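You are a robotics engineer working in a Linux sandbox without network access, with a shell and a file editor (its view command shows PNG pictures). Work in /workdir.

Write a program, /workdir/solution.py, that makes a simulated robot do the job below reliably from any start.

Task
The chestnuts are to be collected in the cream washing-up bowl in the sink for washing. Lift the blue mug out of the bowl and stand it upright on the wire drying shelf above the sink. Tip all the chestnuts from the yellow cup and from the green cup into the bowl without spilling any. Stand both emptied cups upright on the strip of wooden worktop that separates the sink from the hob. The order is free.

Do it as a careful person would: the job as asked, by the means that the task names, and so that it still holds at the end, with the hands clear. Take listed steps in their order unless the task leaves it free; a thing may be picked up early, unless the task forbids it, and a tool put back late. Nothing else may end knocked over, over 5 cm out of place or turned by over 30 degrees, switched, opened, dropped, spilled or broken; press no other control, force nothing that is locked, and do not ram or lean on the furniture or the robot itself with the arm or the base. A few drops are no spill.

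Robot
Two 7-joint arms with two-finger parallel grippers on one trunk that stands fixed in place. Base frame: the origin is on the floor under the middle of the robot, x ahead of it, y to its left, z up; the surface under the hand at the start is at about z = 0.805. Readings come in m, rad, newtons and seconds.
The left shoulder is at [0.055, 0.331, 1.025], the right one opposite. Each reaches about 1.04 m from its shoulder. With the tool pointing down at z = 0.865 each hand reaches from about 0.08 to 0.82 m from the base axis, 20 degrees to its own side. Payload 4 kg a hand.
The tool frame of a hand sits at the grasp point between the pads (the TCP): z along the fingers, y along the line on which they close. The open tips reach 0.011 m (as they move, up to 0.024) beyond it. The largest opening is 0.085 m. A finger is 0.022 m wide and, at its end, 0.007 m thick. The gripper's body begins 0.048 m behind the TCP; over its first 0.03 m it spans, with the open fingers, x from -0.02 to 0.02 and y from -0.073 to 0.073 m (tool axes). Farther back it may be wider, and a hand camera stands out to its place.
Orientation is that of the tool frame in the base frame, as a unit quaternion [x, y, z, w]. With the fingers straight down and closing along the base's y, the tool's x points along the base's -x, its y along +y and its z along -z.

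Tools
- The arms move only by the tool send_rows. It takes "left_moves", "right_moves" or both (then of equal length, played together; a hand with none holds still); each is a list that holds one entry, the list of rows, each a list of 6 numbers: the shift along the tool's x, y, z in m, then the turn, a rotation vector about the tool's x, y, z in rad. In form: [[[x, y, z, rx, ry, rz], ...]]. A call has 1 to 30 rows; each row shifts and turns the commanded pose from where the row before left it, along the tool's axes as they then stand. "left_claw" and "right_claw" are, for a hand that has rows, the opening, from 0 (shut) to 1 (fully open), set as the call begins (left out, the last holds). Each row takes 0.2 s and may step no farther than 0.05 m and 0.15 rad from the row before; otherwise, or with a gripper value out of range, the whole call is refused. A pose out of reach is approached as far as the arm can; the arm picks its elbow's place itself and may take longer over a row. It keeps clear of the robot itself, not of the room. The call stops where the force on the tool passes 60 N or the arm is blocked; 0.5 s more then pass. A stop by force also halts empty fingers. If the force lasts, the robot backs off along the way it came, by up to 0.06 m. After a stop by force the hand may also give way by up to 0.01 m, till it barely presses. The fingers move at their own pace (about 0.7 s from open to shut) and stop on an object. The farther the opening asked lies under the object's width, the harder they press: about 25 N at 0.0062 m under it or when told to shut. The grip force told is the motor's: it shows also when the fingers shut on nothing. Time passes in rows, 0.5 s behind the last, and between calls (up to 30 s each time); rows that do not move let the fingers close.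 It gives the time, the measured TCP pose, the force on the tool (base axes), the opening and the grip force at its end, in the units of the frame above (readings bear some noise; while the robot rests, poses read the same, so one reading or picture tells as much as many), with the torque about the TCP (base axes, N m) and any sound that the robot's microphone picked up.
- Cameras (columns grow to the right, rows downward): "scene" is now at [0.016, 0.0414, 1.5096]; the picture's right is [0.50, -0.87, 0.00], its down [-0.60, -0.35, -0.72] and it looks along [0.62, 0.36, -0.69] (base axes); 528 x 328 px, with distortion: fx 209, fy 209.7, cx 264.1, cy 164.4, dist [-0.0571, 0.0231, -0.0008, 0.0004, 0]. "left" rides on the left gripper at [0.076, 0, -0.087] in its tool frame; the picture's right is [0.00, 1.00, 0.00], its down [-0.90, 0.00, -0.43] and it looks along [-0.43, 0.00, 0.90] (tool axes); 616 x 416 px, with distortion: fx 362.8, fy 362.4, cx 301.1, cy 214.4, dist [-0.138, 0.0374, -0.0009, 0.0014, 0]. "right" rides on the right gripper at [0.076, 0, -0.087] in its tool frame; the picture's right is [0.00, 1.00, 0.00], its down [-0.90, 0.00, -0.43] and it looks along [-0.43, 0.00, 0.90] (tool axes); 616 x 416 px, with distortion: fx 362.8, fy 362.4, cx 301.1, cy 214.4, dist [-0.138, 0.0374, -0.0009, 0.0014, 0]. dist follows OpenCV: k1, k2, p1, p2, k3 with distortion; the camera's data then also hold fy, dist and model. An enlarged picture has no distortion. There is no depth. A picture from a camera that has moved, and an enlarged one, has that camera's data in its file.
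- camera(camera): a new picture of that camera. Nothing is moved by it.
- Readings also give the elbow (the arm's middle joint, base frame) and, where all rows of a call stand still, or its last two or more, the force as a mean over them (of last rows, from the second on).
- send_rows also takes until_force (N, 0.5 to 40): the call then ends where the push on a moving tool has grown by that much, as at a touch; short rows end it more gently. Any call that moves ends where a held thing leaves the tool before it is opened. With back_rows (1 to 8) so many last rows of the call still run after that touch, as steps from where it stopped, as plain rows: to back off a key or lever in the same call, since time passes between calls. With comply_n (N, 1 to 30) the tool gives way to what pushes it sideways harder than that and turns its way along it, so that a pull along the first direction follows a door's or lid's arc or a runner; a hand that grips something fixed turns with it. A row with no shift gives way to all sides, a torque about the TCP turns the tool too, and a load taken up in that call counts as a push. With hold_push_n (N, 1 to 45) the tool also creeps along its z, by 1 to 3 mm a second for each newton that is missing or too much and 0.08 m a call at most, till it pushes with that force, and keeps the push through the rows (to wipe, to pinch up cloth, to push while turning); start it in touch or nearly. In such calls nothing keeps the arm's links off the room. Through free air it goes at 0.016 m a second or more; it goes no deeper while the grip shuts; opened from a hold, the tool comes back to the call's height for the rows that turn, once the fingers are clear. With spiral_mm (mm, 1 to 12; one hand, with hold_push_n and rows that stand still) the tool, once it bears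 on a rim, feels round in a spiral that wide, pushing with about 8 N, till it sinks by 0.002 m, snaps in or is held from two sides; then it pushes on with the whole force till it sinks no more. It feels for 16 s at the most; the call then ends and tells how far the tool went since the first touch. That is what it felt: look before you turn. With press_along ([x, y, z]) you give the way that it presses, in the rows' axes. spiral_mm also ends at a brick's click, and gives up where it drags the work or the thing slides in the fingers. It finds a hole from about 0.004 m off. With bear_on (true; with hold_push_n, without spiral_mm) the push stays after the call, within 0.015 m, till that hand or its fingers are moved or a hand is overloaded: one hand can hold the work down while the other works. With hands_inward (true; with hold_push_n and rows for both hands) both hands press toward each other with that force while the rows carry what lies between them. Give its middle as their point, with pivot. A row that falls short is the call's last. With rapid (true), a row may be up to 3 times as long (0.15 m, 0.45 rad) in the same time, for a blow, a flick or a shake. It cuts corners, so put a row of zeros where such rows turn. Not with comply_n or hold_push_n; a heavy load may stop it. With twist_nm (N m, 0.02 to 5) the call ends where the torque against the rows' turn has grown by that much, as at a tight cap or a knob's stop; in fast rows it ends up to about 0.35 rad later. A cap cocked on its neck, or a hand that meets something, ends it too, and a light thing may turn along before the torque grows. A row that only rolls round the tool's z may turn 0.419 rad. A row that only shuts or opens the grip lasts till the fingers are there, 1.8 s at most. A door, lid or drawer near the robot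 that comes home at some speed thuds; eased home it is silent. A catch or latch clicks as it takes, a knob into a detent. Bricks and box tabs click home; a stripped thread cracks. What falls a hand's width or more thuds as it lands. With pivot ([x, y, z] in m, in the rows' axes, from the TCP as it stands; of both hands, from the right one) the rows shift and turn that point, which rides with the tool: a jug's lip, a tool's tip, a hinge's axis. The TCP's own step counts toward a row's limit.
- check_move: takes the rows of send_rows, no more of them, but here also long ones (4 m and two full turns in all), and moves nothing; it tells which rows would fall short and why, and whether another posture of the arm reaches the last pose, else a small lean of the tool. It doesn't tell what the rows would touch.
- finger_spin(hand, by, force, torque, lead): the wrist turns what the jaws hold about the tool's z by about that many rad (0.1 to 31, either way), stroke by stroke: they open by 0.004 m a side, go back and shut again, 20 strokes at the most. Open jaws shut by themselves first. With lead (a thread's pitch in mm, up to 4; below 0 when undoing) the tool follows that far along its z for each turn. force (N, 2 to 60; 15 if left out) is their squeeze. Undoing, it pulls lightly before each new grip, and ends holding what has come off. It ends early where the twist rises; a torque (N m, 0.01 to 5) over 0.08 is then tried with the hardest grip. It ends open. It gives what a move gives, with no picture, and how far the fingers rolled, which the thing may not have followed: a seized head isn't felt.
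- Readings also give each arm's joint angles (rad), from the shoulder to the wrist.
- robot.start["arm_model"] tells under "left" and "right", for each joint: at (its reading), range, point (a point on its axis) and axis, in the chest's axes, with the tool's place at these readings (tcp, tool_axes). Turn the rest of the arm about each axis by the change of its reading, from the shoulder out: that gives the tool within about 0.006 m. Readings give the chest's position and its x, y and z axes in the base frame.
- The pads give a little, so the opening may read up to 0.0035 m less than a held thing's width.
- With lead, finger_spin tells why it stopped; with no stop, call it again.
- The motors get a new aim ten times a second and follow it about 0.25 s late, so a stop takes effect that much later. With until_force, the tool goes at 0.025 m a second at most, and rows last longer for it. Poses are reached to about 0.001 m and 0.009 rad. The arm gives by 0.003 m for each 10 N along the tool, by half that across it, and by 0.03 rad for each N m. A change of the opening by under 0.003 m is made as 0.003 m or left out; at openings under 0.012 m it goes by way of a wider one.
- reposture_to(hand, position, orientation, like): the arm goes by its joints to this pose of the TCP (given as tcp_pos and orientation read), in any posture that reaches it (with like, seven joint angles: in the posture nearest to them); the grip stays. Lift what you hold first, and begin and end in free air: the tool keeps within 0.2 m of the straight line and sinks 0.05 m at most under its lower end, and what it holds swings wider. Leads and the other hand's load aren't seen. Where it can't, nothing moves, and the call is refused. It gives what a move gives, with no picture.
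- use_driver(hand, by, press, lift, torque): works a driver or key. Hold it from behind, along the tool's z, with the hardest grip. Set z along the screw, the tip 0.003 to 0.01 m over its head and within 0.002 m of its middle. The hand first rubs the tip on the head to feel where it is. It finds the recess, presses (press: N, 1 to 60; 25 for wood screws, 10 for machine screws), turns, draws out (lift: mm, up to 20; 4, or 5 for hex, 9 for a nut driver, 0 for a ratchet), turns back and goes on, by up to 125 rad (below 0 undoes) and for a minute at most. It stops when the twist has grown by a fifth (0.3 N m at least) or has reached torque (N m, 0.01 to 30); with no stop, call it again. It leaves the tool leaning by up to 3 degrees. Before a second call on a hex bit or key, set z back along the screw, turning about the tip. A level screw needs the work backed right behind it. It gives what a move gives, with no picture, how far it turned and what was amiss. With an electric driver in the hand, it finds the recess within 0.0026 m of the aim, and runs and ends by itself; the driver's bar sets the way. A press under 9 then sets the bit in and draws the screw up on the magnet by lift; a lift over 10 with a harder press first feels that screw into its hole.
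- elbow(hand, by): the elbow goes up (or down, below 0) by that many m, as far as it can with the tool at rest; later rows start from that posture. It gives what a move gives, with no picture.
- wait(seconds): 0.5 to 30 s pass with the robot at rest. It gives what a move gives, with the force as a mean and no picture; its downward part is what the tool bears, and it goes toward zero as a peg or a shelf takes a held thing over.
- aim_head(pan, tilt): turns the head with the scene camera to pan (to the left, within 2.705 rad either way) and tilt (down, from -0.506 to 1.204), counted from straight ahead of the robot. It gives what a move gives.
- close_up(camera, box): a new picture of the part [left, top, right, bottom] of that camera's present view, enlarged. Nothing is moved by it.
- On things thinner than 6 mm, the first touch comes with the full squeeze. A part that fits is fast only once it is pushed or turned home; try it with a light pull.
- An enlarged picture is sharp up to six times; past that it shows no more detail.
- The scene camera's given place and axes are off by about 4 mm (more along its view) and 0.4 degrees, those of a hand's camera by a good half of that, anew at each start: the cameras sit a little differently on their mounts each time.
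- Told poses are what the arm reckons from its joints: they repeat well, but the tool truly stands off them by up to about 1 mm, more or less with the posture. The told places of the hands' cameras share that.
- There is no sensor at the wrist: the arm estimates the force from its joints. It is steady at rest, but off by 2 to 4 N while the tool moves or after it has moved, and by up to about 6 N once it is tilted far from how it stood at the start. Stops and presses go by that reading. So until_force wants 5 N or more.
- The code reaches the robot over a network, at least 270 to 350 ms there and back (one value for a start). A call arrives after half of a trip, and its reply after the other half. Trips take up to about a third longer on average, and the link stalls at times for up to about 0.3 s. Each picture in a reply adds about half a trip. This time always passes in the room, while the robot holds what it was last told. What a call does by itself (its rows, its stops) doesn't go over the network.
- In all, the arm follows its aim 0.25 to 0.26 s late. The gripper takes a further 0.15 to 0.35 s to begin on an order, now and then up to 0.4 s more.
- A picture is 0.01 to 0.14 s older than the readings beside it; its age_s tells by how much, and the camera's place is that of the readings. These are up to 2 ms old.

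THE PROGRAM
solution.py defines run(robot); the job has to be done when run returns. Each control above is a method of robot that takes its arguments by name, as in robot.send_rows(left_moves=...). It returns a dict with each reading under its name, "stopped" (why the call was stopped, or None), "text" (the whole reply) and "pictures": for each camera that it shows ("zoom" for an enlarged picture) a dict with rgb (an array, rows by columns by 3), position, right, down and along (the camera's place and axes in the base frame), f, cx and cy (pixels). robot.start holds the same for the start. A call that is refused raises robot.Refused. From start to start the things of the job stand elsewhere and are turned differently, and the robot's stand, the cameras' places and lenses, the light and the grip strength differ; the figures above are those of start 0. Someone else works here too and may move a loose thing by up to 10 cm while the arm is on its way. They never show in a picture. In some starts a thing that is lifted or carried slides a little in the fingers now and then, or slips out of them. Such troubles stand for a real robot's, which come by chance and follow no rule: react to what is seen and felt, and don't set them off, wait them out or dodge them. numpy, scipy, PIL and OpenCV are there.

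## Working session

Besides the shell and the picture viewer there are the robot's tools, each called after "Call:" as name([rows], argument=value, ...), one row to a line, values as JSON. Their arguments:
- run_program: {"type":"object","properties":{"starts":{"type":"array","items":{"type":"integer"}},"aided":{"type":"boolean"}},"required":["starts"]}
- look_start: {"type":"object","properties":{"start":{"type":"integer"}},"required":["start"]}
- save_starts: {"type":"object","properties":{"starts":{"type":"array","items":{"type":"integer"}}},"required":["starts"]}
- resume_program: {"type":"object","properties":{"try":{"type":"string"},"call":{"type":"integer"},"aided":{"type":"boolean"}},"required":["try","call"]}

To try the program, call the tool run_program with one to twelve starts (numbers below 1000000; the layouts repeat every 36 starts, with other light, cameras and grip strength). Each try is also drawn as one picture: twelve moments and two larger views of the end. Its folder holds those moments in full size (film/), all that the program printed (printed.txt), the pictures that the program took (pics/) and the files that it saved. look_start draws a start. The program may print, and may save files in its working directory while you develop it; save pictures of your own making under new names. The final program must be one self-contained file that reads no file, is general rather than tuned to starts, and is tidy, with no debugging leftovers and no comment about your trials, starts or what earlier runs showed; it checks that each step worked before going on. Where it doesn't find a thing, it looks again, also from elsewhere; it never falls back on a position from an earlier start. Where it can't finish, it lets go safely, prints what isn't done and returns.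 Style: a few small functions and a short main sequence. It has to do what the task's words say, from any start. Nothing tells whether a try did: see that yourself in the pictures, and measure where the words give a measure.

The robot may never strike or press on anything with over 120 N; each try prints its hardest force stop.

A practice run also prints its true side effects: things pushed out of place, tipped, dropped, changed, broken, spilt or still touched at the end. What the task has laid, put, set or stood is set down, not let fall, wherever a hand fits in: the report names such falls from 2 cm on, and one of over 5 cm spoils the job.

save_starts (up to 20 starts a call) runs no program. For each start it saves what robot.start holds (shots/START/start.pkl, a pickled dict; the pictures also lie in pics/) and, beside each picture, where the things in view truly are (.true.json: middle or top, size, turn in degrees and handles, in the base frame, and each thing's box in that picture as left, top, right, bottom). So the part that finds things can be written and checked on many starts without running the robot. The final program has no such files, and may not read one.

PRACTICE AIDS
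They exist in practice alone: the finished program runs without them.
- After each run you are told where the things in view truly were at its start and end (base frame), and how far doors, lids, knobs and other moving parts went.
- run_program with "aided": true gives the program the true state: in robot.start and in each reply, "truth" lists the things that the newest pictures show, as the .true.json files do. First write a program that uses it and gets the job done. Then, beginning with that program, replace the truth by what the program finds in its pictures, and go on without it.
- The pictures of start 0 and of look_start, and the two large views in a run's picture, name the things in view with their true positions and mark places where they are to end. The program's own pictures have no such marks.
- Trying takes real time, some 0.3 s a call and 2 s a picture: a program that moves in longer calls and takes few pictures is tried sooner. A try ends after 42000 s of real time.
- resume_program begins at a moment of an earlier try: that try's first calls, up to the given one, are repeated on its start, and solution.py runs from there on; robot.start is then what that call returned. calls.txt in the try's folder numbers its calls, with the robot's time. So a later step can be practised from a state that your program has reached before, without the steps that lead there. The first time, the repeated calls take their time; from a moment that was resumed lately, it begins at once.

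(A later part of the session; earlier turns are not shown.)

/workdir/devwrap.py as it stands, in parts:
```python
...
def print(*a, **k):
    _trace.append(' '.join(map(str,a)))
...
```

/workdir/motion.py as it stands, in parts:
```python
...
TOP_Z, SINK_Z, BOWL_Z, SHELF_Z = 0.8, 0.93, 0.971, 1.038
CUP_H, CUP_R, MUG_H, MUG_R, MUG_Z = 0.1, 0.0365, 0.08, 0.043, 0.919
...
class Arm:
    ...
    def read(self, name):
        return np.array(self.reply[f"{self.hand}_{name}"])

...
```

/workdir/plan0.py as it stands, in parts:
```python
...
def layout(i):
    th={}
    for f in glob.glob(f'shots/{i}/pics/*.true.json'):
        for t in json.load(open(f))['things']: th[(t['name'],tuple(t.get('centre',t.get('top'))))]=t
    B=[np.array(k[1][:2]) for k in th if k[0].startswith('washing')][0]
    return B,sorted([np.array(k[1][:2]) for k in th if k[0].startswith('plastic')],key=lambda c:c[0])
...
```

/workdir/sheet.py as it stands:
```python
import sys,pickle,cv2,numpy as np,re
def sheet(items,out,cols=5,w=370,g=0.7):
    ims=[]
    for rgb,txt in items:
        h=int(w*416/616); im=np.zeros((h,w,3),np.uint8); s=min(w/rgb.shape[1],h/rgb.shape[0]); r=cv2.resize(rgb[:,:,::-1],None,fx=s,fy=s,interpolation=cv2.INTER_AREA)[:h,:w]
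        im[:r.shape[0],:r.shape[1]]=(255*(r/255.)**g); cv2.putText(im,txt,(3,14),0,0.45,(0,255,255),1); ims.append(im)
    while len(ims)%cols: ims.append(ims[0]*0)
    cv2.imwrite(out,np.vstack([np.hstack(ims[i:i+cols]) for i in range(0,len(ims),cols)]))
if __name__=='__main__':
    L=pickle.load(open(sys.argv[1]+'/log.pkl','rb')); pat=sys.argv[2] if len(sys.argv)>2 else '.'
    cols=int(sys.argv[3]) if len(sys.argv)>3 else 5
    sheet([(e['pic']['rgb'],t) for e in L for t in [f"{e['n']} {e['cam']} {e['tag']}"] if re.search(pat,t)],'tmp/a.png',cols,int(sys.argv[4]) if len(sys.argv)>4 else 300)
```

```bash
cd /workdir; cat > tr.py <<'E'
import sys,pickle,re
d=sys.argv[1]; a=int(sys.argv[2]); b=int(sys.argv[3])
L={e['n']:e for e in pickle.load(open(d+'/log.pkl','rb'))}
out=[];n=0
for l in open(d+'/trace.txt'):
    m=re.match(r'\s+#(\d+)',l)
    if m: n=int(m.group(1))
    if a<=n<=b: out.append((n,re.sub(r' q\[.*?\]','',l.rstrip())[:230]))
prev=None
for n,e in L.items():
    if a<=n<=b and e['truth']:
        t=[(x['name'][:3],x['centre'],x.get('tilt')) for x in e['truth'] if x['name'] in('plastic cup','enamel mug') and (len(sys.argv)<5 or x['name'][:3]==sys.argv[4])]
        if t!=prev: out.append((n,f"     pic{n} {e['tag']} {t}"))
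        prev=t
for n,l in sorted(out,key=lambda x:x[0]): print(l)
E
for s in 3 13 20 26; do echo == $s; python3 tr.py runs/006_start$s 57 88 pla | grep -v "^left\|^right" | cut -c1-170; done; grep -h score runs/006_start{3,13,20,26}/trace.txt | cut -c1-150
```

```text
== 3
  #57 127.3 send r [ 0.509 -0.083  1.13 ] w0.0851 g0.0 F[-1.2, 0.3, -2.4]
  #58 132.2 repo r [ 0.314 -0.725  1.339] w0.0851 g0.1 F[2.7, 4.3, -0.1]
     pic59 cups [('pla', [0.491, -0.01, 0.85], 0), ('pla', [0.636, 0.028, 0.85], 0)]
  #60 140.8 repo r [ 0.636 -0.047  1.131] w0.0851 g0.0 F[-1.3, 0.3, -1.9]
  #61 141.9 send r [ 0.636 -0.048  1.131] w0.0851 g0.1 F[-1.4, 0.3, -1.9]
  #63 145.0 send r [ 0.637 -0.048  0.92 ] w0.0851 g0.1 F[-1.9, 1.3, -1.3]
  #65 147.9 send r [0.636 0.029 0.872] w0.0851 g0.1 F[-0.4, 0.3, -1.4]
  #67 150.7 send r [0.636 0.029 0.872] w0.07 g26.4 F[-0.6, 0.6, -1.6]
  #69 154.4 send r [0.635 0.029 1.079] w0.0696 g24.7 F[-1.2, 0.3, -4.3]
     pic70 cup lifted [('pla', [0.491, -0.01, 0.85], 0), ('pla', [0.635, 0.028, 1.059], 2)]
  #72 159.9 send r [0.457 0.31  1.081] w0.0693 g24.3 F[-1.0, 1.3, -2.0]
     pic73 cup over [('pla', [0.491, -0.01, 0.85], 0), ('pla', [0.455, 0.287, 1.075], 47)]
  #74 167.4 send r [0.455 0.311 1.068] w0.0693 g24.2 F[-0.1, 0.8, -2.3]
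  #75 170.3 send r [0.454 0.31  1.064] w0.0693 g23.2 F[-0.9, 1.4, -0.7]
     pic76 cup pour 0.8 [('pla', [0.491, -0.01, 0.85], 0), ('pla', [0.438, 0.298, 1.08], 127)]
  #77 173.8 send r [0.455 0.31  1.06 ] w0.0689 g21.8 F[-2.1, 1.7, -0.3]
     pic78 cup pour 1 [('pla', [0.491, -0.01, 0.85], 0), ('pla', [0.447, 0.298, 1.079], 155)]
  #80 181.9 send r [0.455 0.309 1.079] w0.0675 g25.1 F[-1.3, 1.9, -1.8]
  #81 183.5 send r [0.455 0.31  1.08 ] w0.0675 g24.9 F[-1.2, 0.2, -1.5]
     pic82 cup poured [('pla', [0.491, -0.01, 0.85], 0), ('pla', [0.454, 0.293, 1.08], 44)]
  #83 190.4 send r [0.638 0.026 0.886] w0.0668 g23.0 F[-1.2, -3.1, 0.7]
  #84 194.6 send r [0.637 0.026 0.859] w0.0668 g23.2 F[0.0, -0.5, -0.7] stopped in row 15 (right hand): the force on the tool changed by as much as was asked; the command
  #85 196.1 send r [0.637 0.026 0.859] w0.0851 g0.0 F[0.3, -0.2, -1.1]
     pic86 cup placed [('pla', [0.491, -0.01, 0.85], 0), ('pla', [0.638, 0.015, 0.856], 20)]
  #87 198.8 send r [ 0.636 -0.048  0.921] w0.0851 g0.1 F[-1.0, 1.8, -2.3]
     pic88 cup left [('pla', [0.491, -0.01, 0.85], 0), ('pla', [0.638, -0.004, 0.85], 0)]
== 13
  #57 122.0 send r [0.475 0.147 1.129] w0.0851 g0.1 F[3.1, 0.2, -2.5]
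  #58 126.4 repo r [ 0.315 -0.725  1.339] w0.0851 g0.1 F[-1.2, 1.5, 1.7]
     pic59 cups [('pla', [0.472, 0.225, 0.85], 0), ('pla', [0.732, 0.177, 0.85], 0)]
  #60 134.5 repo l [0.679 0.123 1.13 ] w0.0389 g0.0 F[-0.3, -1.9, 2.5]
  #61 136.1 send l [0.679 0.124 1.13 ] w0.0848 g0.0 F[-0.5, -1.9, 2.6]
  #63 138.7 send l [0.678 0.123 0.921] w0.0848 g0.1 F[-1.2, -2.4, 2.0]
  #65 141.4 send l [0.732 0.176 0.87 ] w0.0848 g0.1 F[-1.4, -1.1, 2.8]
  #67 143.8 send l [0.732 0.176 0.871] w0.0704 g35.6 F[-1.4, -1.1, 2.8]
  #69 147.3 send l [0.734 0.177 1.08 ] w0.0704 g35.8 F[-1.7, -0.7, 2.6]
     pic70 cup lifted [('pla', [0.472, 0.225, 0.85], 0), ('pla', [0.734, 0.178, 1.059], 1)]
  #72 152.8 send l [0.562 0.509 1.079] w0.0691 g31.8 F[-3.2, -1.9, 1.4]
     pic73 cup over [('pla', [0.472, 0.225, 0.85], 0), ('pla', [0.554, 0.494, 1.064], 31)]
  #74 160.1 send l [0.562 0.508 1.068] w0.0691 g31.8 F[-2.8, -2.2, 1.6]
  #75 162.9 send l [0.562 0.508 1.064] w0.0691 g30.7 F[-3.6, -2.1, 0.6]
     pic76 cup pour 0.8 [('pla', [0.472, 0.225, 0.85], 0), ('pla', [0.545, 0.513, 1.079], 124)]
  #77 166.2 send l [0.562 0.509 1.061] w0.0691 g30.9 F[-4.4, -3.4, 0.3]
     pic78 cup pour 1 [('pla', [0.472, 0.225, 0.85], 0), ('pla', [0.554, 0.51, 1.082], 154)]
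  #80 173.9 send l [0.562 0.508 1.077] w0.0691 g30.1 F[-3.4, -2.3, 1.2]
  #81 175.3 send l [0.562 0.508 1.08 ] w0.0691 g30.4 F[-2.7, -1.9, 1.2]
     pic82 cup poured [('pla', [0.472, 0.225, 0.85], 0), ('pla', [0.554, 0.493, 1.064], 31)]
  #83 182.4 send l [0.731 0.177 0.884] w0.0691 g30.5 F[-2.0, -3.2, 1.2]
  #84 185.3 send l [0.732 0.178 0.871] w0.0691 g30.5 F[-0.8, -2.2, 1.8] stopped in row 11 (left hand): the force on the tool changed by as much as was asked; the commande
  #85 186.7 send l [0.731 0.177 0.871] w0.0848 g0.1 F[-0.9, -2.1, 1.7]
     pic86 cup placed [('pla', [0.472, 0.225, 0.85], 0), ('pla', [0.747, 0.203, 0.833], 85)]
  #87 189.4 send l [0.679 0.124 0.921] w0.0848 g0.0 F[-2.1, -2.1, 1.5]
     pic88 cup left [('pla', [0.472, 0.225, 0.85], 0), ('pla', [0.746, 0.204, 0.833], 85)]
== 20
  #57 118.9 send r [0.455 0.2   1.13 ] w0.0853 g0.1 F[1.4, -0.6, -1.1]
  #58 124.1 repo r [ 0.315 -0.724  1.34 ] w0.0853 g0.0 F[-0.6, 5.4, -1.2]
     pic59 cups [('pla', [0.454, 0.278, 0.85], 0), ('pla', [0.68, 0.265, 0.85], 0)]
  #60 132.1 repo l [0.66  0.191 1.13 ] w0.0388 g0.1 F[-0.2, 0.1, -0.1]
  #61 134.1 send l [0.66  0.192 1.13 ] w0.0853 g0.0 F[-0.2, -0.2, 0.0]
  #63 136.7 send l [0.662 0.191 0.92 ] w0.0853 g0.1 F[-0.1, -0.1, -0.1]
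  #65 139.3 send l [0.68  0.266 0.872] w0.0853 g0.0 F[0.0, -1.0, -0.1]
  #67 141.9 send l [0.679 0.265 0.873] w0.0708 g32.7 F[-0.7, 0.1, 2.9]
  #69 145.3 send l [0.679 0.266 1.08 ] w0.0708 g33.1 F[0.4, -0.4, -3.4]
     pic70 cup lifted [('pla', [0.454, 0.278, 0.85], 0), ('pla', [0.68, 0.266, 1.057], 0)]
  #72 150.6 send l [0.505 0.56  1.08 ] w0.0704 g32.0 F[0.6, 0.3, -1.5]
     pic73 cup over [('pla', [0.454, 0.278, 0.85], 0), ('pla', [0.504, 0.533, 1.071], 49)]
  #74 157.8 send l [0.505 0.56  1.068] w0.0704 g31.7 F[0.3, 0.8, -1.2]
  #75 160.6 send l [0.505 0.56  1.063] w0.07 g29.6 F[0.3, -0.5, 0.0]
     pic76 cup pour 0.8 [('pla', [0.454, 0.278, 0.85], 0), ('pla', [0.488, 0.548, 1.081], 127)]
  #77 163.8 send l [0.505 0.56  1.061] w0.07 g28.8 F[0.0, -0.1, 0.0]
     pic78 cup pour 1 [('pla', [0.454, 0.278, 0.85], 0), ('pla', [0.497, 0.548, 1.084], 157)]
  #80 171.5 send l [0.504 0.56  1.077] w0.07 g29.2 F[0.0, 0.7, -0.2]
  #81 172.9 send l [0.505 0.56  1.079] w0.07 g29.0 F[0.2, -0.2, -0.7]
     pic82 cup poured [('pla', [0.454, 0.278, 0.85], 0), ('pla', [0.504, 0.534, 1.07], 48)]
  #83 179.7 send l [0.682 0.266 0.885] w0.0696 g27.4 F[0.0, -0.8, -0.7]
  #84 183.9 send l [0.681 0.267 0.862] w0.0696 g27.7 F[0.2, -1.2, 0.3] stopped in row 15 (left hand): the force on the tool changed by as much as was asked; the commanded
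  #85 185.3 send l [0.68  0.266 0.862] w0.0853 g0.1 F[0.3, -0.9, -0.7]
     pic86 cup placed [('pla', [0.454, 0.278, 0.85], 0), ('pla', [0.681, 0.233, 0.833], 85)]
  #87 187.9 send l [0.661 0.191 0.921] w0.0853 g0.0 F[0.3, 0.3, -0.7]
     pic88 cup left [('pla', [0.454, 0.278, 0.85], 0), ('pla', [0.68, 0.233, 0.833], 85)]
== 26
     pic57 cup left [('pla', [0.468, -0.226, 0.85], 0), ('pla', [0.846, -0.212, 0.85], 0)]
  #58 126.2 send r [ 0.468 -0.301  1.13 ] w0.0848 g0.0 F[0.4, 0.6, 0.7]
  #59 131.8 repo r [ 0.315 -0.724  1.339] w0.0848 g0.0 F[2.4, 0.3, 0.0]
  #61 137.3 repo r [ 0.792 -0.265  1.13 ] w0.0848 g0.1 F[-0.1, 0.7, 0.0]
  #62 138.4 send r [ 0.792 -0.265  1.13 ] w0.0848 g0.2 F[-0.1, 0.6, 0.0]
  #64 141.4 send r [ 0.793 -0.265  0.921] w0.0848 g0.0 F[2.4, 0.0, -0.4]
  #66 144.2 send r [ 0.846 -0.211  0.872] w0.0848 g0.0 F[0.2, -0.6, -0.2]
  #68 146.8 send r [ 0.846 -0.211  0.872] w0.0696 g38.2 F[0.2, 0.0, 0.3]
  #70 150.5 send r [ 0.846 -0.21   1.08 ] w0.0696 g39.1 F[1.1, 1.5, -1.3]
     pic71 cup lifted [('pla', [0.468, -0.226, 0.85], 0), ('pla', [0.846, -0.211, 1.057], 0)]
  #73 157.0 send r [0.667 0.155 1.081] w0.0696 g38.6 F[1.3, 0.0, -0.5]
     pic74 cup over [('pla', [0.468, -0.226, 0.85], 0), ('pla', [0.659, 0.14, 1.062], 27)]
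  #75 164.6 send r [0.668 0.155 1.068] w0.0696 g38.6 F[0.9, -0.3, -0.3]
  #76 167.4 send r [0.669 0.155 1.064] w0.0696 g37.5 F[1.0, 1.2, -0.1]
     pic77 cup pour 0.8 [('pla', [0.468, -0.226, 0.85], 0), ('pla', [0.65, 0.169, 1.076], 116)]
  #78 171.0 send r [0.667 0.155 1.06 ] w0.0696 g37.6 F[1.2, 1.4, 0.1]
     pic79 cup pour 1 [('pla', [0.468, -0.226, 0.85], 0), ('pla', [0.658, 0.164, 1.081], 145)]
     pic80 cup pour 1 [('pla', [0.468, -0.226, 0.85], 0), ('pla', [0.658, 0.164, 1.082], 145)]
  #81 178.9 send r [0.668 0.156 1.079] w0.0696 g37.6 F[1.3, 1.1, 0.6]
  #82 180.4 send r [0.667 0.156 1.081] w0.0696 g37.1 F[1.0, 1.2, -0.2]
     pic83 cup poured [('pla', [0.468, -0.226, 0.85], 0), ('pla', [0.659, 0.141, 1.062], 26)]
  #84 187.8 send r [ 0.849 -0.212  0.909] w0.0696 g37.1 F[0.4, 0.1, 0.3]
  #85 188.8 send r [ 0.848 -0.212  0.89 ] w0.0696 g36.7 F[1.3, 0.6, -0.6]
  #86 191.8 send r [ 0.848 -0.212  0.875] w0.0696 g37.4 F[0.7, 0.4, 1.6] stopped in row 10 (right hand): the force on the tool changed by as much as was asked; the comman
  #87 193.2 send r [ 0.848 -0.212  0.875] w0.0852 g0.1 F[0.8, 0.5, 0.9]
     pic88 cup placed [('pla', [0.468, -0.226, 0.85], 0), ('pla', [0.836, -0.227, 0.857], 25)]
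left 2193 score 1.81 min 2.54 [0.496, 0.317, 0.901, -45.0, 25.0, 0.0] [0.652, 0.347, 1.1, 30.0, 25.0, 0.0] [-0.58  0.06 -0.27  1.62 -0.39  1.27  1.18]
right 78 score 0.05 min 0.56 [0.434, 0.301, 0.901, 75.0, 41.0, 0.0] [0.638, 0.214, 1.1, 60.0, 41.0, 0.0] [ 0.43  0.55 -0.82  1.26  0.29  0.78  0.15]
left 1260 score 0.89 min 1.38 [0.49, -0.01, 0.872, 30.0, 57.0, 0.0] [0.468, 0.305, 1.06, 50.0, 78.0, 155.0] [ 1.    0.62 -0.55  1.26  1.19  1.84 -2.05
right 1620 score 1.55 min 2.03 [0.49, -0.01, 0.872, 105.0, 57.0, 0.0] [0.462, 0.309, 1.06, 70.0, 78.0, 155.0] [-0.6   0.94 -1.41  1.29 -0.03  1.27  1.
left 1272 score -0.72 min -0.42 [0.636, 0.028, 0.872, 45.0, 45.0, 0.0] [0.468, 0.305, 1.06, 50.0, 90.0, 155.0] [ 0.92  0.85 -0.02  0.57  0.81  1.78 -1
right 1428 score 0.57 min 1.6 [0.636, 0.028, 0.872, 90.0, 57.0, 0.0] [0.455, 0.31, 1.06, 90.0, 78.0, 155.0] [ 0.09  0.68  0.12  1.06 -1.07  1.49  1.71
left 1416 score 1.44 min 1.92 [0.596, 0.517, 0.901, -45.0, 25.0, 0.0] [0.752, 0.427, 1.1, 30.0, 25.0, 0.0] [-0.85  0.54 -0.43  1.   -0.2   1.51  1.27]
left 1734 score 0.58 min 1.16 [0.473, 0.223, 0.872, 75.0, 57.0, 0.0] [0.562, 0.509, 1.06, 70.0, 78.0, 155.0] [ 1.08  0.6   0.3   1.23  0.68  1.86 -2.0
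right 120 score 0.75 min 1.14 [0.473, 0.223, 0.872, 90.0, 57.0, 0.0] [0.545, 0.462, 1.06, 70.0, 78.0, -155.0] [-0.19  0.75 -1.28  1.48  0.01  0.62  0.
left 1698 score 1.42 min 1.78 [0.732, 0.177, 0.872, 45.0, 57.0, 0.0] [0.562, 0.509, 1.06, 70.0, 78.0, 155.0] [ 0.72  0.71 -0.03  1.01  1.02  1.45 -1.6
right 72 score 0.88 min 1.14 [0.732, 0.177, 0.872, 60.0, 57.0, 0.0] [0.545, 0.462, 1.06, 70.0, 78.0, -155.0] [ 0.13  0.68 -0.54  1.17 -0.38  0.54  0.8
left 1644 score 1.84 min 2.65 [0.546, 0.567, 0.901, -45.0, 25.0, 0.0] [0.702, 0.477, 1.1, 30.0, 25.0, 0.0] [-1.    0.53 -0.46  1.03 -0.21  1.56  1.39]
left 1710 score 0.64 min 1.02 [0.455, 0.275, 0.872, 75.0, 57.0, 0.0] [0.512, 0.559, 1.06, 70.0, 78.0, 155.0] [ 1.    0.47  0.18  1.43  0.74  1.81 -2.1
right 54 score 0.67 min 1.13 [0.455, 0.275, 0.872, 90.0, 57.0, 0.0] [0.495, 0.512, 1.06, 70.0, 78.0, -155.0] [ 0.17  0.54 -0.69  1.45 -0.65  0.67  1.3
left 1806 score 0.94 min 1.42 [0.68, 0.265, 0.872, 75.0, 57.0, 0.0] [0.505, 0.56, 1.06, 90.0, 78.0, 155.0] [ 0.78  1.    0.7   0.5   0.44  1.83 -1.54]
right 36 score 0.41 min 0.98 [0.68, 0.265, 0.872, 60.0, 57.0, 0.0] [0.495, 0.512, 1.06, 70.0, 78.0, -155.0] [ 0.37  0.65 -0.43  1.19 -0.3   0.44  0.67
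left 84 score 0.61 min 1.01 [0.688, 0.173, 0.901, -30.0, 41.0, 0.0] [0.87, 0.202, 1.1, 0.0, 41.0, 0.0] [-0.6   0.36 -0.94  1.55  0.12  0.68  0.26]
left 1704 score 0.37 min 0.74 [0.468, -0.226, 0.872, -120.0, 45.0, 0.0] [0.668, 0.125, 1.06, -50.0, 90.0, -155.0] [ 0.53  0.87  0.07  0.54 -0.85  1.71
right 1296 score 1.66 min 1.88 [0.468, -0.226, 0.872, 90.0, 57.0, 0.0] [0.655, 0.16, 1.06, 90.0, 78.0, 155.0] [-1.21  0.84 -1.41  1.47 -0.17  1.39  1.
left 108 score 0.12 min 0.75 [0.846, -0.212, 0.872, -30.0, 57.0, 0.0] [0.672, 0.13, 1.06, -30.0, 78.0, -155.0] [ 0.69  0.82  0.12  0.8   0.04  0.54 -0
right 1008 score 1.47 min 1.85 [0.846, -0.212, 0.872, 45.0, 57.0, 0.0] [0.668, 0.155, 1.06, 50.0, 78.0, 155.0] [-0.68  0.91 -1.18  1.1   0.19  0.75  0
```

```bash
cd /workdir; cat > slips.py <<'E'
import sys,pickle,numpy as np
from scipy.spatial.transform import Rotation as Rot
np.set_printoptions(precision=0,suppress=True,linewidth=220)
for d in sys.argv[1:]:
    L=pickle.load(open(d+'/log.pkl','rb')); msg=d[5:]+': '; ref=None
    for e in L:
        if e['cam'] not in('left','right') or not e['truth']: continue
        h=e['cam']; s=e['state']
        if s[h+'_gripper_force']<5: ref=None; continue
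        p=np.array(s[h+'_tcp_pos']); R=Rot.from_quat(s[h+'_orientation'])
        c=[t for t in e['truth'] if t['name'] in('plastic cup','enamel mug') and np.linalg.norm(t['centre']-p)<0.09]
        if not c: msg+=f" [{e['n']} gone]"; continue
        t=c[0]; rel=R.inv().apply(t['centre']-p)*1000
        if ref is None: ref=rel; msg+=f"\n   {t['name'][:3]} w{s[h+'_grip_width']} g{s[h+'_gripper_force']} rel{rel}"
        elif np.linalg.norm(rel-ref)>2.5 or ('pour ' not in e['tag'] and t['tilt']>2): msg+=f" [{e['n']} {rel-ref} t{t['tilt']} w{s[h+'_grip_width']}]"
    print(msg)
E
python3 slips.py runs/005_start1 runs/006_*/ | cut -c1-250; python3 - <<'E'
import pickle,glob,sys
sys.path.insert(0,'/workdir')
from sheet import sheet
it=[]
for d in sorted(glob.glob('/workdir/runs/006_*')):
    L=pickle.load(open(d+'/log.pkl','rb'))
    for e in L:
        if e['tag']=='survey' or (e['tag']=='end' and e['cam']=='zoom'): it.append((e['pic']['rgb'],d[-7:]+' '+e['tag']))
print(it[1][0].shape, {k:v for k,v in L[1]['pic'].items() if k!='rgb'})
sheet(it[:24],'/workdir/tmp/a.png',4,460)
E
```

```text
005_start1: 
   ena w0.01 g39.5 rel[-5. 46. 23.]
   pla w0.07 g39.9 rel[-18.  -0.  12.] [53 [ 3.  0. -1.] t1 w0.0693]
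   pla w0.0712 g39.0 rel[-19.   0.  13.]
006_start0/: 
   ena w0.0085 g24.8 rel[ 1. 48. 24.]
   pla w0.0709 g25.4 rel[-19.  -0.  13.]
   pla w0.0705 g24.8 rel[-19.   0.  12.] [82 [-2.  0.  2.] t0 w0.0705]
006_start13/: 
   ena w0.0085 g35.7 rel[ 0. 47. 25.]
   pla w0.0707 g35.7 rel[-19.  -1.  13.]
   pla w0.0704 g35.6 rel[-17.  -1.  12.] [73 [ -5.  -1. -18.] t31 w0.0691] [76 [ -5.  -1. -17.] t124 w0.0691] [78 [ -5.  -1. -18.] t154 w0.0691] [82 [ -5.  -2. -18.] t31 w0.0691]
006_start20/: 
   ena w0.0084 g32.5 rel[ 0. 47. 24.]
   pla w0.0704 g32.5 rel[-18.   0.  11.] [44 [ 5. -1. -1.] t106 w0.0687] [46 [ 6. -1. -0.] t129 w0.0687] [50 [ 5. -1. -1.] t1 w0.0687]
   pla w0.0708 g32.7 rel[-19.   0.  13.] [73 [ -4.  -2. -30.] t49 w0.0704] [76 [ -3.  -2. -29.] t127 w0.07] [78 [ -3.  -1. -29.] t157 w0.07] [82 [ -3.  -1. -30.] t48 w0.07]
006_start26/: 
   ena w0.0151 g38.7 rel[-13.  45.  19.] [17 [-0.  0.  2.] t4 w0.0149] [19 [-1. -0.  2.] t3 w0.0149]
   pla w0.0703 g38.9 rel[-18.   0.  13.]
   pla w0.0696 g38.2 rel[-19.   0.  12.] [74 [ -6.   3. -16.] t27 w0.0696] [77 [ -7.   3. -16.] t116 w0.0696] [79 [ -6.   2. -16.] t145 w0.0696] [83 [ -6.   3. -16.] t26 w0.0696]
006_start3/: 
   ena w0.0088 g26.9 rel[-1. 47. 26.]
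   pla w0.07 g26.9 rel[-19.  -0.  13.] [41 [ 4. -0. -2.] t3 w0.0693] [44 [ 3. -0. -1.] t109 w0.0693] [46 [ 3.  0. -2.] t131 w0.0693] [50 [ 4. -0. -2.] t3 w0.0693]
   pla w0.07 g26.4 rel[-19.  -0.  11.] [73 [  1.  -2. -28.] t47 w0.0693] [76 [ -1.  -1. -27.] t127 w0.0693] [78 [  1.   1. -27.] t155 w0.0689] [82 [ 10.  -1. -26.] t44 w0.0675]
006_start32/: 
   ena w0.0099 g22.1 rel[-5. 48. 23.]
   pla w0.0707 g22.0 rel[-19.   0.  12.]
   pla w0.0704 g21.5 rel[-15.   1.  16.]
006_start4/: 
   ena w0.008 g40.8 rel[-1. 47. 25.] [19 [2. 0. 1.] t5 w0.0076]
   pla w0.0711 g40.6 rel[-19.   0.  13.] [44 [ 4. -1.  1.] t108 w0.0699] [46 [ 6. -1.  2.] t131 w0.0695] [50 [7. 0. 2.] t2 w0.0695]
   pla w0.0707 g40.3 rel[-18.   1.  12.] [71 [ 4. -1.  1.] t3 w0.0688] [74 [4. 0. 1.] t3 w0.0688] [77 [ 5. -1.  0.] t109 w0.0684] [79 [ 5. -2. -0.] t132 w0.0684] [83 [ 5. -0. -0.] t3 w0.0684]
006_start6/: 
   ena w0.01 g34.0 rel[-4. 46. 24.] [17 [ 4. -0.  7.] t11 w0.0081] [19 [4. 1. 7.] t11 w0.0081]
   pla w0.071 g33.5 rel[-19.  -1.  13.]
   pla w0.0696 g33.2 rel[-19.   0.  12.]
(328, 528, 3) {'position': array([0.0287, 0.0027, 1.5127]), 'right': array([ 0.0318, -0.9995,  0.    ]), 'down': array([-0.6655, -0.0212, -0.7461]), 'along': array([ 0.7457,  0.0237, -0.6659]), 'f': 590.0, 'cx': 352.9, 'cy': 329.2, 'age_s': 0.028}
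```

View /workdir/tmp/a.png

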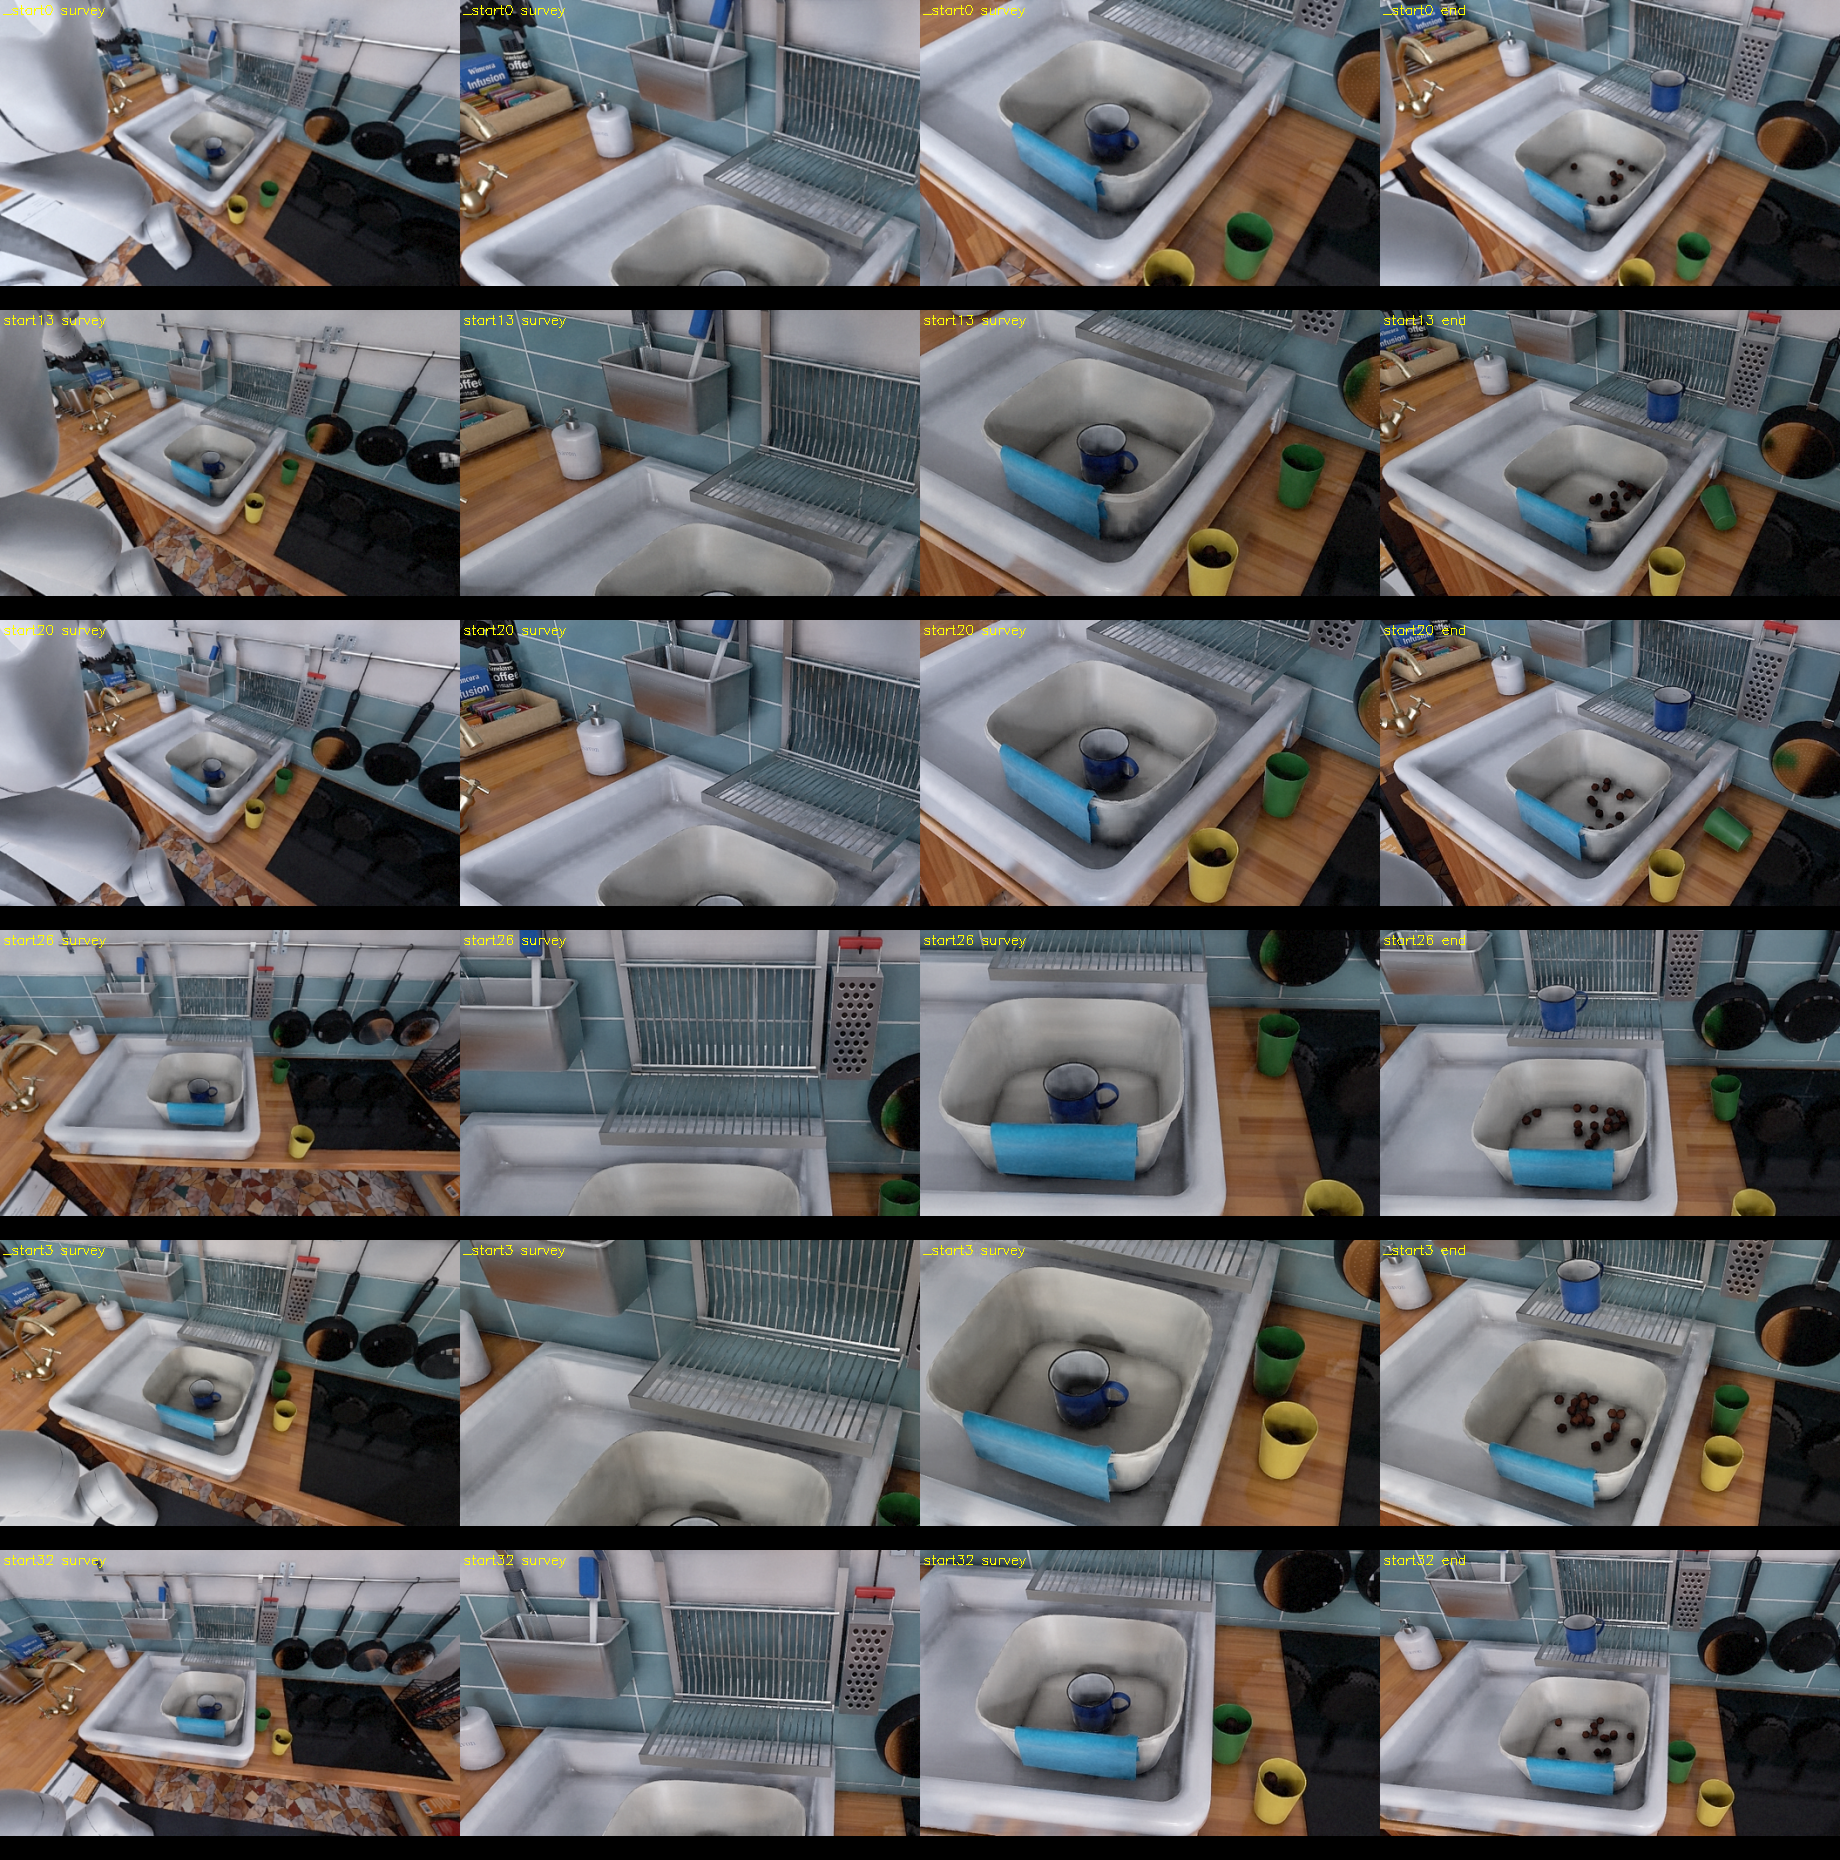

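```bash
cd /workdir; cat > vision.py <<'E'


def pixels(pic, points):
    local = (points - pic["position"]) @ np.array([pic["right"], pic["down"], pic["along"]]).T
    x, y = np.moveaxis(local[..., :2] / local[..., 2:].clip(1e-3), -1, 0).clip(-1.6, 1.6)
    k1, k2, p1, p2, k3 = pic.get("dist", np.zeros(5))
    r = x * x + y * y
    radial = 1 + r * (k1 + r * (k2 + r * k3))
    x, y = x * radial + 2 * p1 * x * y + p2 * (r + 2 * x * x), y * radial + p1 * (r + 2 * y * y) + 2 * p2 * x * y
    return np.stack([pic["cx"] + pic["f"] * x, pic["cy"] + pic.get("fy", pic["f"]) * y], -1).astype(np.float32)


def grid(half, step):
    ticks = np.arange(-round(half / step), round(half / step) + 1) * step
    return np.stack(np.meshgrid(ticks, ticks, indexing="ij"), -1)


def lifted(xy, z):
    return np.concatenate([xy, np.broadcast_to(z, xy.shape[:-1])[..., None]], -1)


def sample(pic, image, points, border=cv2.BORDER_CONSTANT):
    return cv2.remap(image, pixels(pic, points), None, cv2.INTER_LINEAR, borderMode=border)


COLOURS = {"yellow": (43, 70, .45), "green": (85, 165, .3), "blue": (212, 255, .45), "wood": (8, 38, .4)}


def colour_mask(pic, colour):
    hue, saturation, _ = cv2.split(cv2.cvtColor(cv2.GaussianBlur(pic["rgb"] / np.float32(255), None, 1), cv2.COLOR_RGB2HSV))
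    low, high, least = COLOURS[colour]
    return np.float32((hue > low) & (hue < high) & (saturation > least) & (cv2.blur(pic["rgb"], (3, 3)).max(2) > 14))


def edges(pic, points):
    view = cv2.GaussianBlur(np.sqrt(sample(pic, np.float32(pic["rgb"]), points, cv2.BORDER_REPLICATE) + 8), None, 1)
    dx, dy = np.gradient(view, axis=(0, 1))
    seen = sample(pic, np.ones(pic["rgb"].shape[:2], np.float32), points)
    power = (dx * dx + dy * dy).sum(2)
    return ((dx + 1j * dy) ** 2).sum(2) * seen / (power + 2 * np.median(power[seen > 0]) + 1e-6 if seen.any() else 1)


def match(field, template):
    return fftconvolve(field, np.conj(template[::-1, ::-1]) / np.abs(template).sum(), "same").real


def outline(distance, step):
    dx, dy = np.gradient(distance, step)
    return (dx + 1j * dy) ** 2 * np.exp(-(distance / step) ** 2)


def peak(score, places, allowed=True):
    best = np.unravel_index(np.where(allowed, score, -1).argmax(), score.shape)
    return places[best], score[best]


def bowl_wall(xy):
    off = np.abs(xy) - (.07, .09)
    return np.linalg.norm(off.clip(0), axis=-1) + off.max(-1).clip(None, 0) - .078


def find_bowl(pic, near, reach, step=.003):
    places = near + grid(reach + .2, step)
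    field = edges(pic, lifted(places, BOWL_Z))
    return peak(match(field, outline(bowl_wall(grid(.2, step)), step)), places)


def find_rim(pic, near, reach, z, radius, step):
    places = near + grid(reach + radius, step)
    ring = outline(np.linalg.norm(grid(radius + 3 * step, step), axis=-1) - radius, step)
    return peak(match(edges(pic, lifted(places, z)), ring), places, np.linalg.norm(places - near, axis=-1) < reach)


def find_body(pic, colour, near, reach, heights, step=.004):
    places, mask = near + grid(reach + .04, step), colour_mask(pic, colour)
    disc = np.float32(np.linalg.norm(grid(.03, step), axis=-1) < .03)
    return peak(np.mean([match(sample(pic, mask, lifted(places, z)), disc) for z in heights], 0), places, np.linalg.norm(places - near, axis=-1) < reach)


def find_shelf(pic, near, reach, step=.002):
    places = near + grid(reach + .22, step)
    x, y = np.moveaxis(grid(.22, step), -1, 0)
    wires = (np.abs(x + .02) < .08) * np.where(np.abs(y) < .177, 1., -1.) * (np.abs(y) < .22)
    front = (np.abs(x + .12) < .02) * (np.abs(y) < .177)
    return peak(match(edges(pic, lifted(places, SHELF_Z)), 2 * front - wires), places, np.abs(places - near).max(-1) < reach)


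def find_strip(pic, near, reach, step=.004):
    places = near + grid(reach + .24, step)
    x, y = np.moveaxis(grid(.24, step), -1, 0)
    hob = (x > -.18) & (x < 0) & (y < -.087) & (y > -.2)
    wood = (x > -.225) & (x < 0) & (y < -.03) & (y > -.2) & ~hob
    dark = np.float32(cv2.blur(pic["rgb"], (3, 3)).max(2) < .35 * np.percentile(pic["rgb"].max(2), 80))
    points = lifted(places, TOP_Z)
    score = match(sample(pic, dark, points), 1. * hob) * match(sample(pic, colour_mask(pic, "wood"), points), 1. * wood)
    return peak(score, places, np.abs(places - near).max(-1) < reach)
E
cat > vt.py <<'E'
import pickle,glob,sys,json,numpy as np
np.set_printoptions(precision=0,suppress=True,linewidth=220)
from scipy.signal import fftconvolve
exec(open('motion.py').read()); exec(open('vision.py').read())
from plan0 import layout
np.set_printoptions(precision=0,suppress=True,linewidth=220)
def f(r,t): return f"{(r[0]-t)*1000} {r[1]:.2f}"
def test(name,pic,B,cups):
    mid=np.array([.55,.2])
    b=find_bowl(pic,mid,.5)
    msg=f"{name} bowl {f(b,B)} shelf {f(find_shelf(pic,B+(.23,-.035),.15),B+(.23,-.035))} strip {f(find_strip(pic,mid,.55),B+(-.02,-.31))}"
    for c,col in zip(cups,['yellow','green']):
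        r=find_body(pic,col,np.array([.55,0]),.55,(.81,.84,.87,.9)); msg+=f" {col[0]} {f(r,c)} rim {f(find_rim(pic,r[0],.03,.9,CUP_R,.002),c)}"
    r=find_body(pic,'blue',B,.12,(.85,.87)); msg+=f" mug {f(r,B)} rim {f(find_rim(pic,r[0],.06,.919,.041,.002),B)}"
    print(msg)
if __name__=='__main__':
    for d in sorted(glob.glob('runs/00[56]_*')):
        i=int(d.split('start')[1]); B,cups=layout(i)
        test(d[5:],pickle.load(open(d+'/log.pkl','rb'))[0]['pic'],B,cups)
    for i in range(0,36,2):
        B,cups=layout(i); test(str(i),pickle.load(open(f'shots/{i}/start.pkl','rb'))['pictures']['scene'],B,cups)
E
time python3 vt.py
```

```text
005_start1 bowl [5. 0.] 0.63 shelf [6. 6.] 0.16 strip [10. -2.] 0.83 y [9. 2.] 0.59 rim [9. 4.] 0.76 g [11.  2.] 0.82 rim [9. 2.] 0.76 mug [-8. -4.] 0.90 rim [4. 2.] 0.67
006_start0 bowl [ 8. 10.] 0.74 shelf [-18.  28.] 0.10 strip [12.  0.] 0.94 y [12.  7.] 0.51 rim [10.  5.] 0.69 g [11.  7.] 0.75 rim [9. 5.] 0.89 mug [0. 4.] 0.87 rim [6. 6.] 0.58
006_start13 bowl [ 1. -2.] 0.74 shelf [ 4. 10.] 0.12 strip [ 4. -4.] 1.00 y [1. 1.] 0.66 rim [ 1. -1.] 0.71 g [ 2. -1.] 0.91 rim [ 0. -1.] 0.79 mug [-8.  0.] 0.86 rim [-2.  0.] 0.65
006_start20 bowl [3. 5.] 0.73 shelf [ 8. 22.] 0.13 strip [ 2. -2.] 1.00 y [7. 5.] 0.54 rim [3. 1.] 0.68 g [10.  3.] 0.95 rim [4. 3.] 0.68 mug [-4.  4.] 0.90 rim [2. 4.] 0.58
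006_start26 bowl [6. 6.] 0.72 shelf [ 8. 10.] 0.16 strip [352.  74.] 0.78 y [10. -2.] 0.80 rim [4. 4.] 0.86 g [8. 4.] 0.83 rim [ 6. -0.] 0.62 mug [0. 0.] 0.87 rim [4. 4.] 0.60
006_start3 bowl [ 2. -6.] 0.80 shelf [2. 6.] 0.22 strip [ 8. -4.] 1.00 y [ 8. -2.] 0.61 rim [4. 0.] 0.79 g [10.  4.] 0.77 rim [4. 0.] 0.79 mug [ -8. -12.] 0.78 rim [ 0. -4.] 0.52
006_start32 bowl [10. -8.] 0.74 shelf [12.  2.] 0.16 strip [  8. -12.] 0.72 y [ 5. -8.] 0.42 rim [ 7. -4.] 0.80 g [10. -6.] 0.73 rim [ 6. -4.] 0.80 mug [-8. -8.] 0.92 rim [ 6. -6.] 0.54
006_start4 bowl [-4. -5.] 0.74 shelf [-2.  4.] 0.22 strip [368.  -4.] 0.71 y [ 29. -17.] 0.46 rim [ 1. -7.] 0.66 g [ 2. -3.] 0.74 rim [-4. -3.] 0.84 mug [-20.  -8.] 0.77 rim [-8. -4.] 0.53
006_start6 bowl [14.  0.] 0.69 shelf [ -44. -134.] 0.13 strip [ 14. -10.] 0.99 y [18. -8.] 0.94 rim [14. -4.] 0.70 g [ 30. -10.] 0.84 rim [14. -8.] 0.66 mug [ 0. -8.] 0.90 rim [4. 2.] 0.42
0 bowl [ 8. 10.] 0.66 shelf [-18.  26.] 0.12 strip [12.  0.] 0.94 y [28. 15.] 0.56 rim [10.  5.] 0.65 g [11.  3.] 0.75 rim [7. 5.] 0.87 mug [-4.  4.] 0.85 rim [4. 4.] 0.56
2 bowl [12.  6.] 0.56 shelf [16. -4.] 0.11 strip [10. -2.] 1.00 y [9. 6.] 0.53 rim [9. 2.] 0.72 g [15.  4.] 0.78 rim [9. 2.] 0.79 mug [0. 8.] 0.85 rim [10.  4.] 0.63
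4 bowl [-7. -2.] 0.77 shelf [  -6. -148.] 0.17 strip [364.   0.] 0.68 y [ 29. -17.] 0.46 rim [ 1. -7.] 0.64 g [-2. -3.] 0.72 rim [-4. -1.] 0.85 mug [-20.  -8.] 0.75 rim [-8. -2.] 0.48
6 bowl [14. -6.] 0.47 shelf [ 84. 148.] 0.11 strip [ 14. -10.] 0.99 y [22. -8.] 0.95 rim [14. -2.] 0.72 g [ 26. -10.] 0.83 rim [14. -4.] 0.57 mug [ 4. -8.] 0.92 rim [-42. -16.] 0.34
8 bowl [ 5. -2.] 0.70 shelf [   6. -148.] 0.16 strip [ 8. -4.] 0.94 y [-7.  3.] 0.47 rim [7. 1.] 0.79 g [12. -0.] 0.87 rim [ 6. -0.] 0.81 mug [-8. -8.] 0.76 rim [ 2. -2.] 0.60
10 bowl [-145.  -52.] 0.47 shelf [ -50. -148.] 0.14 strip [394.   0.] 0.67 y [ 5. -4.] 0.68 rim [ 3. -2.] 0.84 g [ 7. -3.] 0.78 rim [ 3. -1.] 0.84 mug [-8. -8.] 0.88 rim [ 0. -2.] 0.69
12 bowl [-5. -8.] 0.59 shelf [ -46. -138.] 0.14 strip [376.  -8.] 0.71 y [-1. -7.] 0.74 rim [-3. -5.] 0.81 g [ 2. -9.] 0.81 rim [-4. -7.] 0.74 mug [-16. -16.] 0.93 rim [-6. -8.] 0.55
14 bowl [459. 247.] 0.43 shelf [ 80. 146.] 0.11 strip [ 4. -4.] 1.00 y [ 2. -1.] 0.82 rim [0. 1.] 0.74 g [10. -5.] 0.89 rim [0. 1.] 0.61 mug [-8. -4.] 0.84 rim [-8.  0.] 0.73
16 bowl [-105.  266.] 0.42 shelf [140. 148.] 0.15 strip [ -4. -16.] 0.66 y [ -3. -11.] 0.66 rim [-5. -7.] 0.83 g [-4. -9.] 0.94 rim [-4. -5.] 0.78 mug [-8. -8.] 0.84 rim [-6. -6.] 0.72
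18 bowl [-5. -5.] 0.57 shelf [  -6. -148.] 0.11 strip [-4. -4.] 0.87 y [-1. -4.] 0.82 rim [-3.  0.] 0.73 g [ 0. -2.] 0.83 rim [-4. -2.] 0.82 mug [-16.  -8.] 0.94 rim [-6. -4.] 0.62
20 bowl [6. 2.] 0.57 shelf [ 8. -4.] 0.09 strip [6. 2.] 1.00 y [7. 5.] 0.51 rim [3. 3.] 0.71 g [14.  3.] 0.91 rim [6. 3.] 0.71 mug [-4.  4.] 0.96 rim [0. 4.] 0.55
22 bowl [7. 4.] 0.63 shelf [12. 20.] 0.11 strip [4. 0.] 0.93 y [4. 4.] 0.70 rim [4. 2.] 0.81 g [8. 6.] 0.82 rim [4. 4.] 0.75 mug [0. 0.] 0.90 rim [4. 2.] 0.69
24 bowl [10.  5.] 0.72 shelf [12. 24.] 0.15 strip [12. -4.] 1.00 y [13.  6.] 0.67 rim [9. 4.] 0.71 g [13.  4.] 0.96 rim [11.  2.] 0.69 mug [-4. -4.] 0.94 rim [4. 8.] 0.54
26 bowl [9. 6.] 0.46 shelf [  6. -80.] 0.10 strip [356.  78.] 0.75 y [10. -2.] 0.80 rim [4. 2.] 0.86 g [12.  0.] 0.87 rim [6. 2.] 0.61 mug [ 4. -4.] 0.83 rim [2. 4.] 0.52
28 bowl [11.  2.] 0.50 shelf [  12. -148.] 0.14 strip [ 10. -12.] 0.78 y [ 2. -7.] 0.46 rim [ 8. -5.] 0.70 g [ 16. -11.] 0.93 rim [10. -5.] 0.73 mug [ 0. -4.] 0.84 rim [6. 0.] 0.68
30 bowl [6. 1.] 0.51 shelf [12. -2.] 0.10 strip [ 6. -2.] 1.00 y [5. 3.] 0.55 rim [5. 1.] 0.78 g [ 9. -7.] 0.78 rim [ 5. -3.] 0.73 mug [-8. -4.] 0.91 rim [4. 2.] 0.56
32 bowl [10. -5.] 0.58 shelf [ -48. -120.] 0.12 strip [228.  -4.] 0.71 y [ 1. -8.] 0.51 rim [ 7. -6.] 0.79 g [10. -6.] 0.71 rim [ 8. -4.] 0.76 mug [-4. -8.] 0.90 rim [ 6. -6.] 0.50
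34 bowl [ 1. -2.] 0.57 shelf [  -2. -148.] 0.12 strip [ 4. -4.] 0.96 y [5. 1.] 0.65 rim [1. 3.] 0.77 g [ 7. -5.] 0.93 rim [-1.  1.] 0.59 mug [-16.  -8.] 0.91 rim [-2.  0.] 0.44
real	0m13.587s
user	0m10.700s
sys	0m2.704s
```

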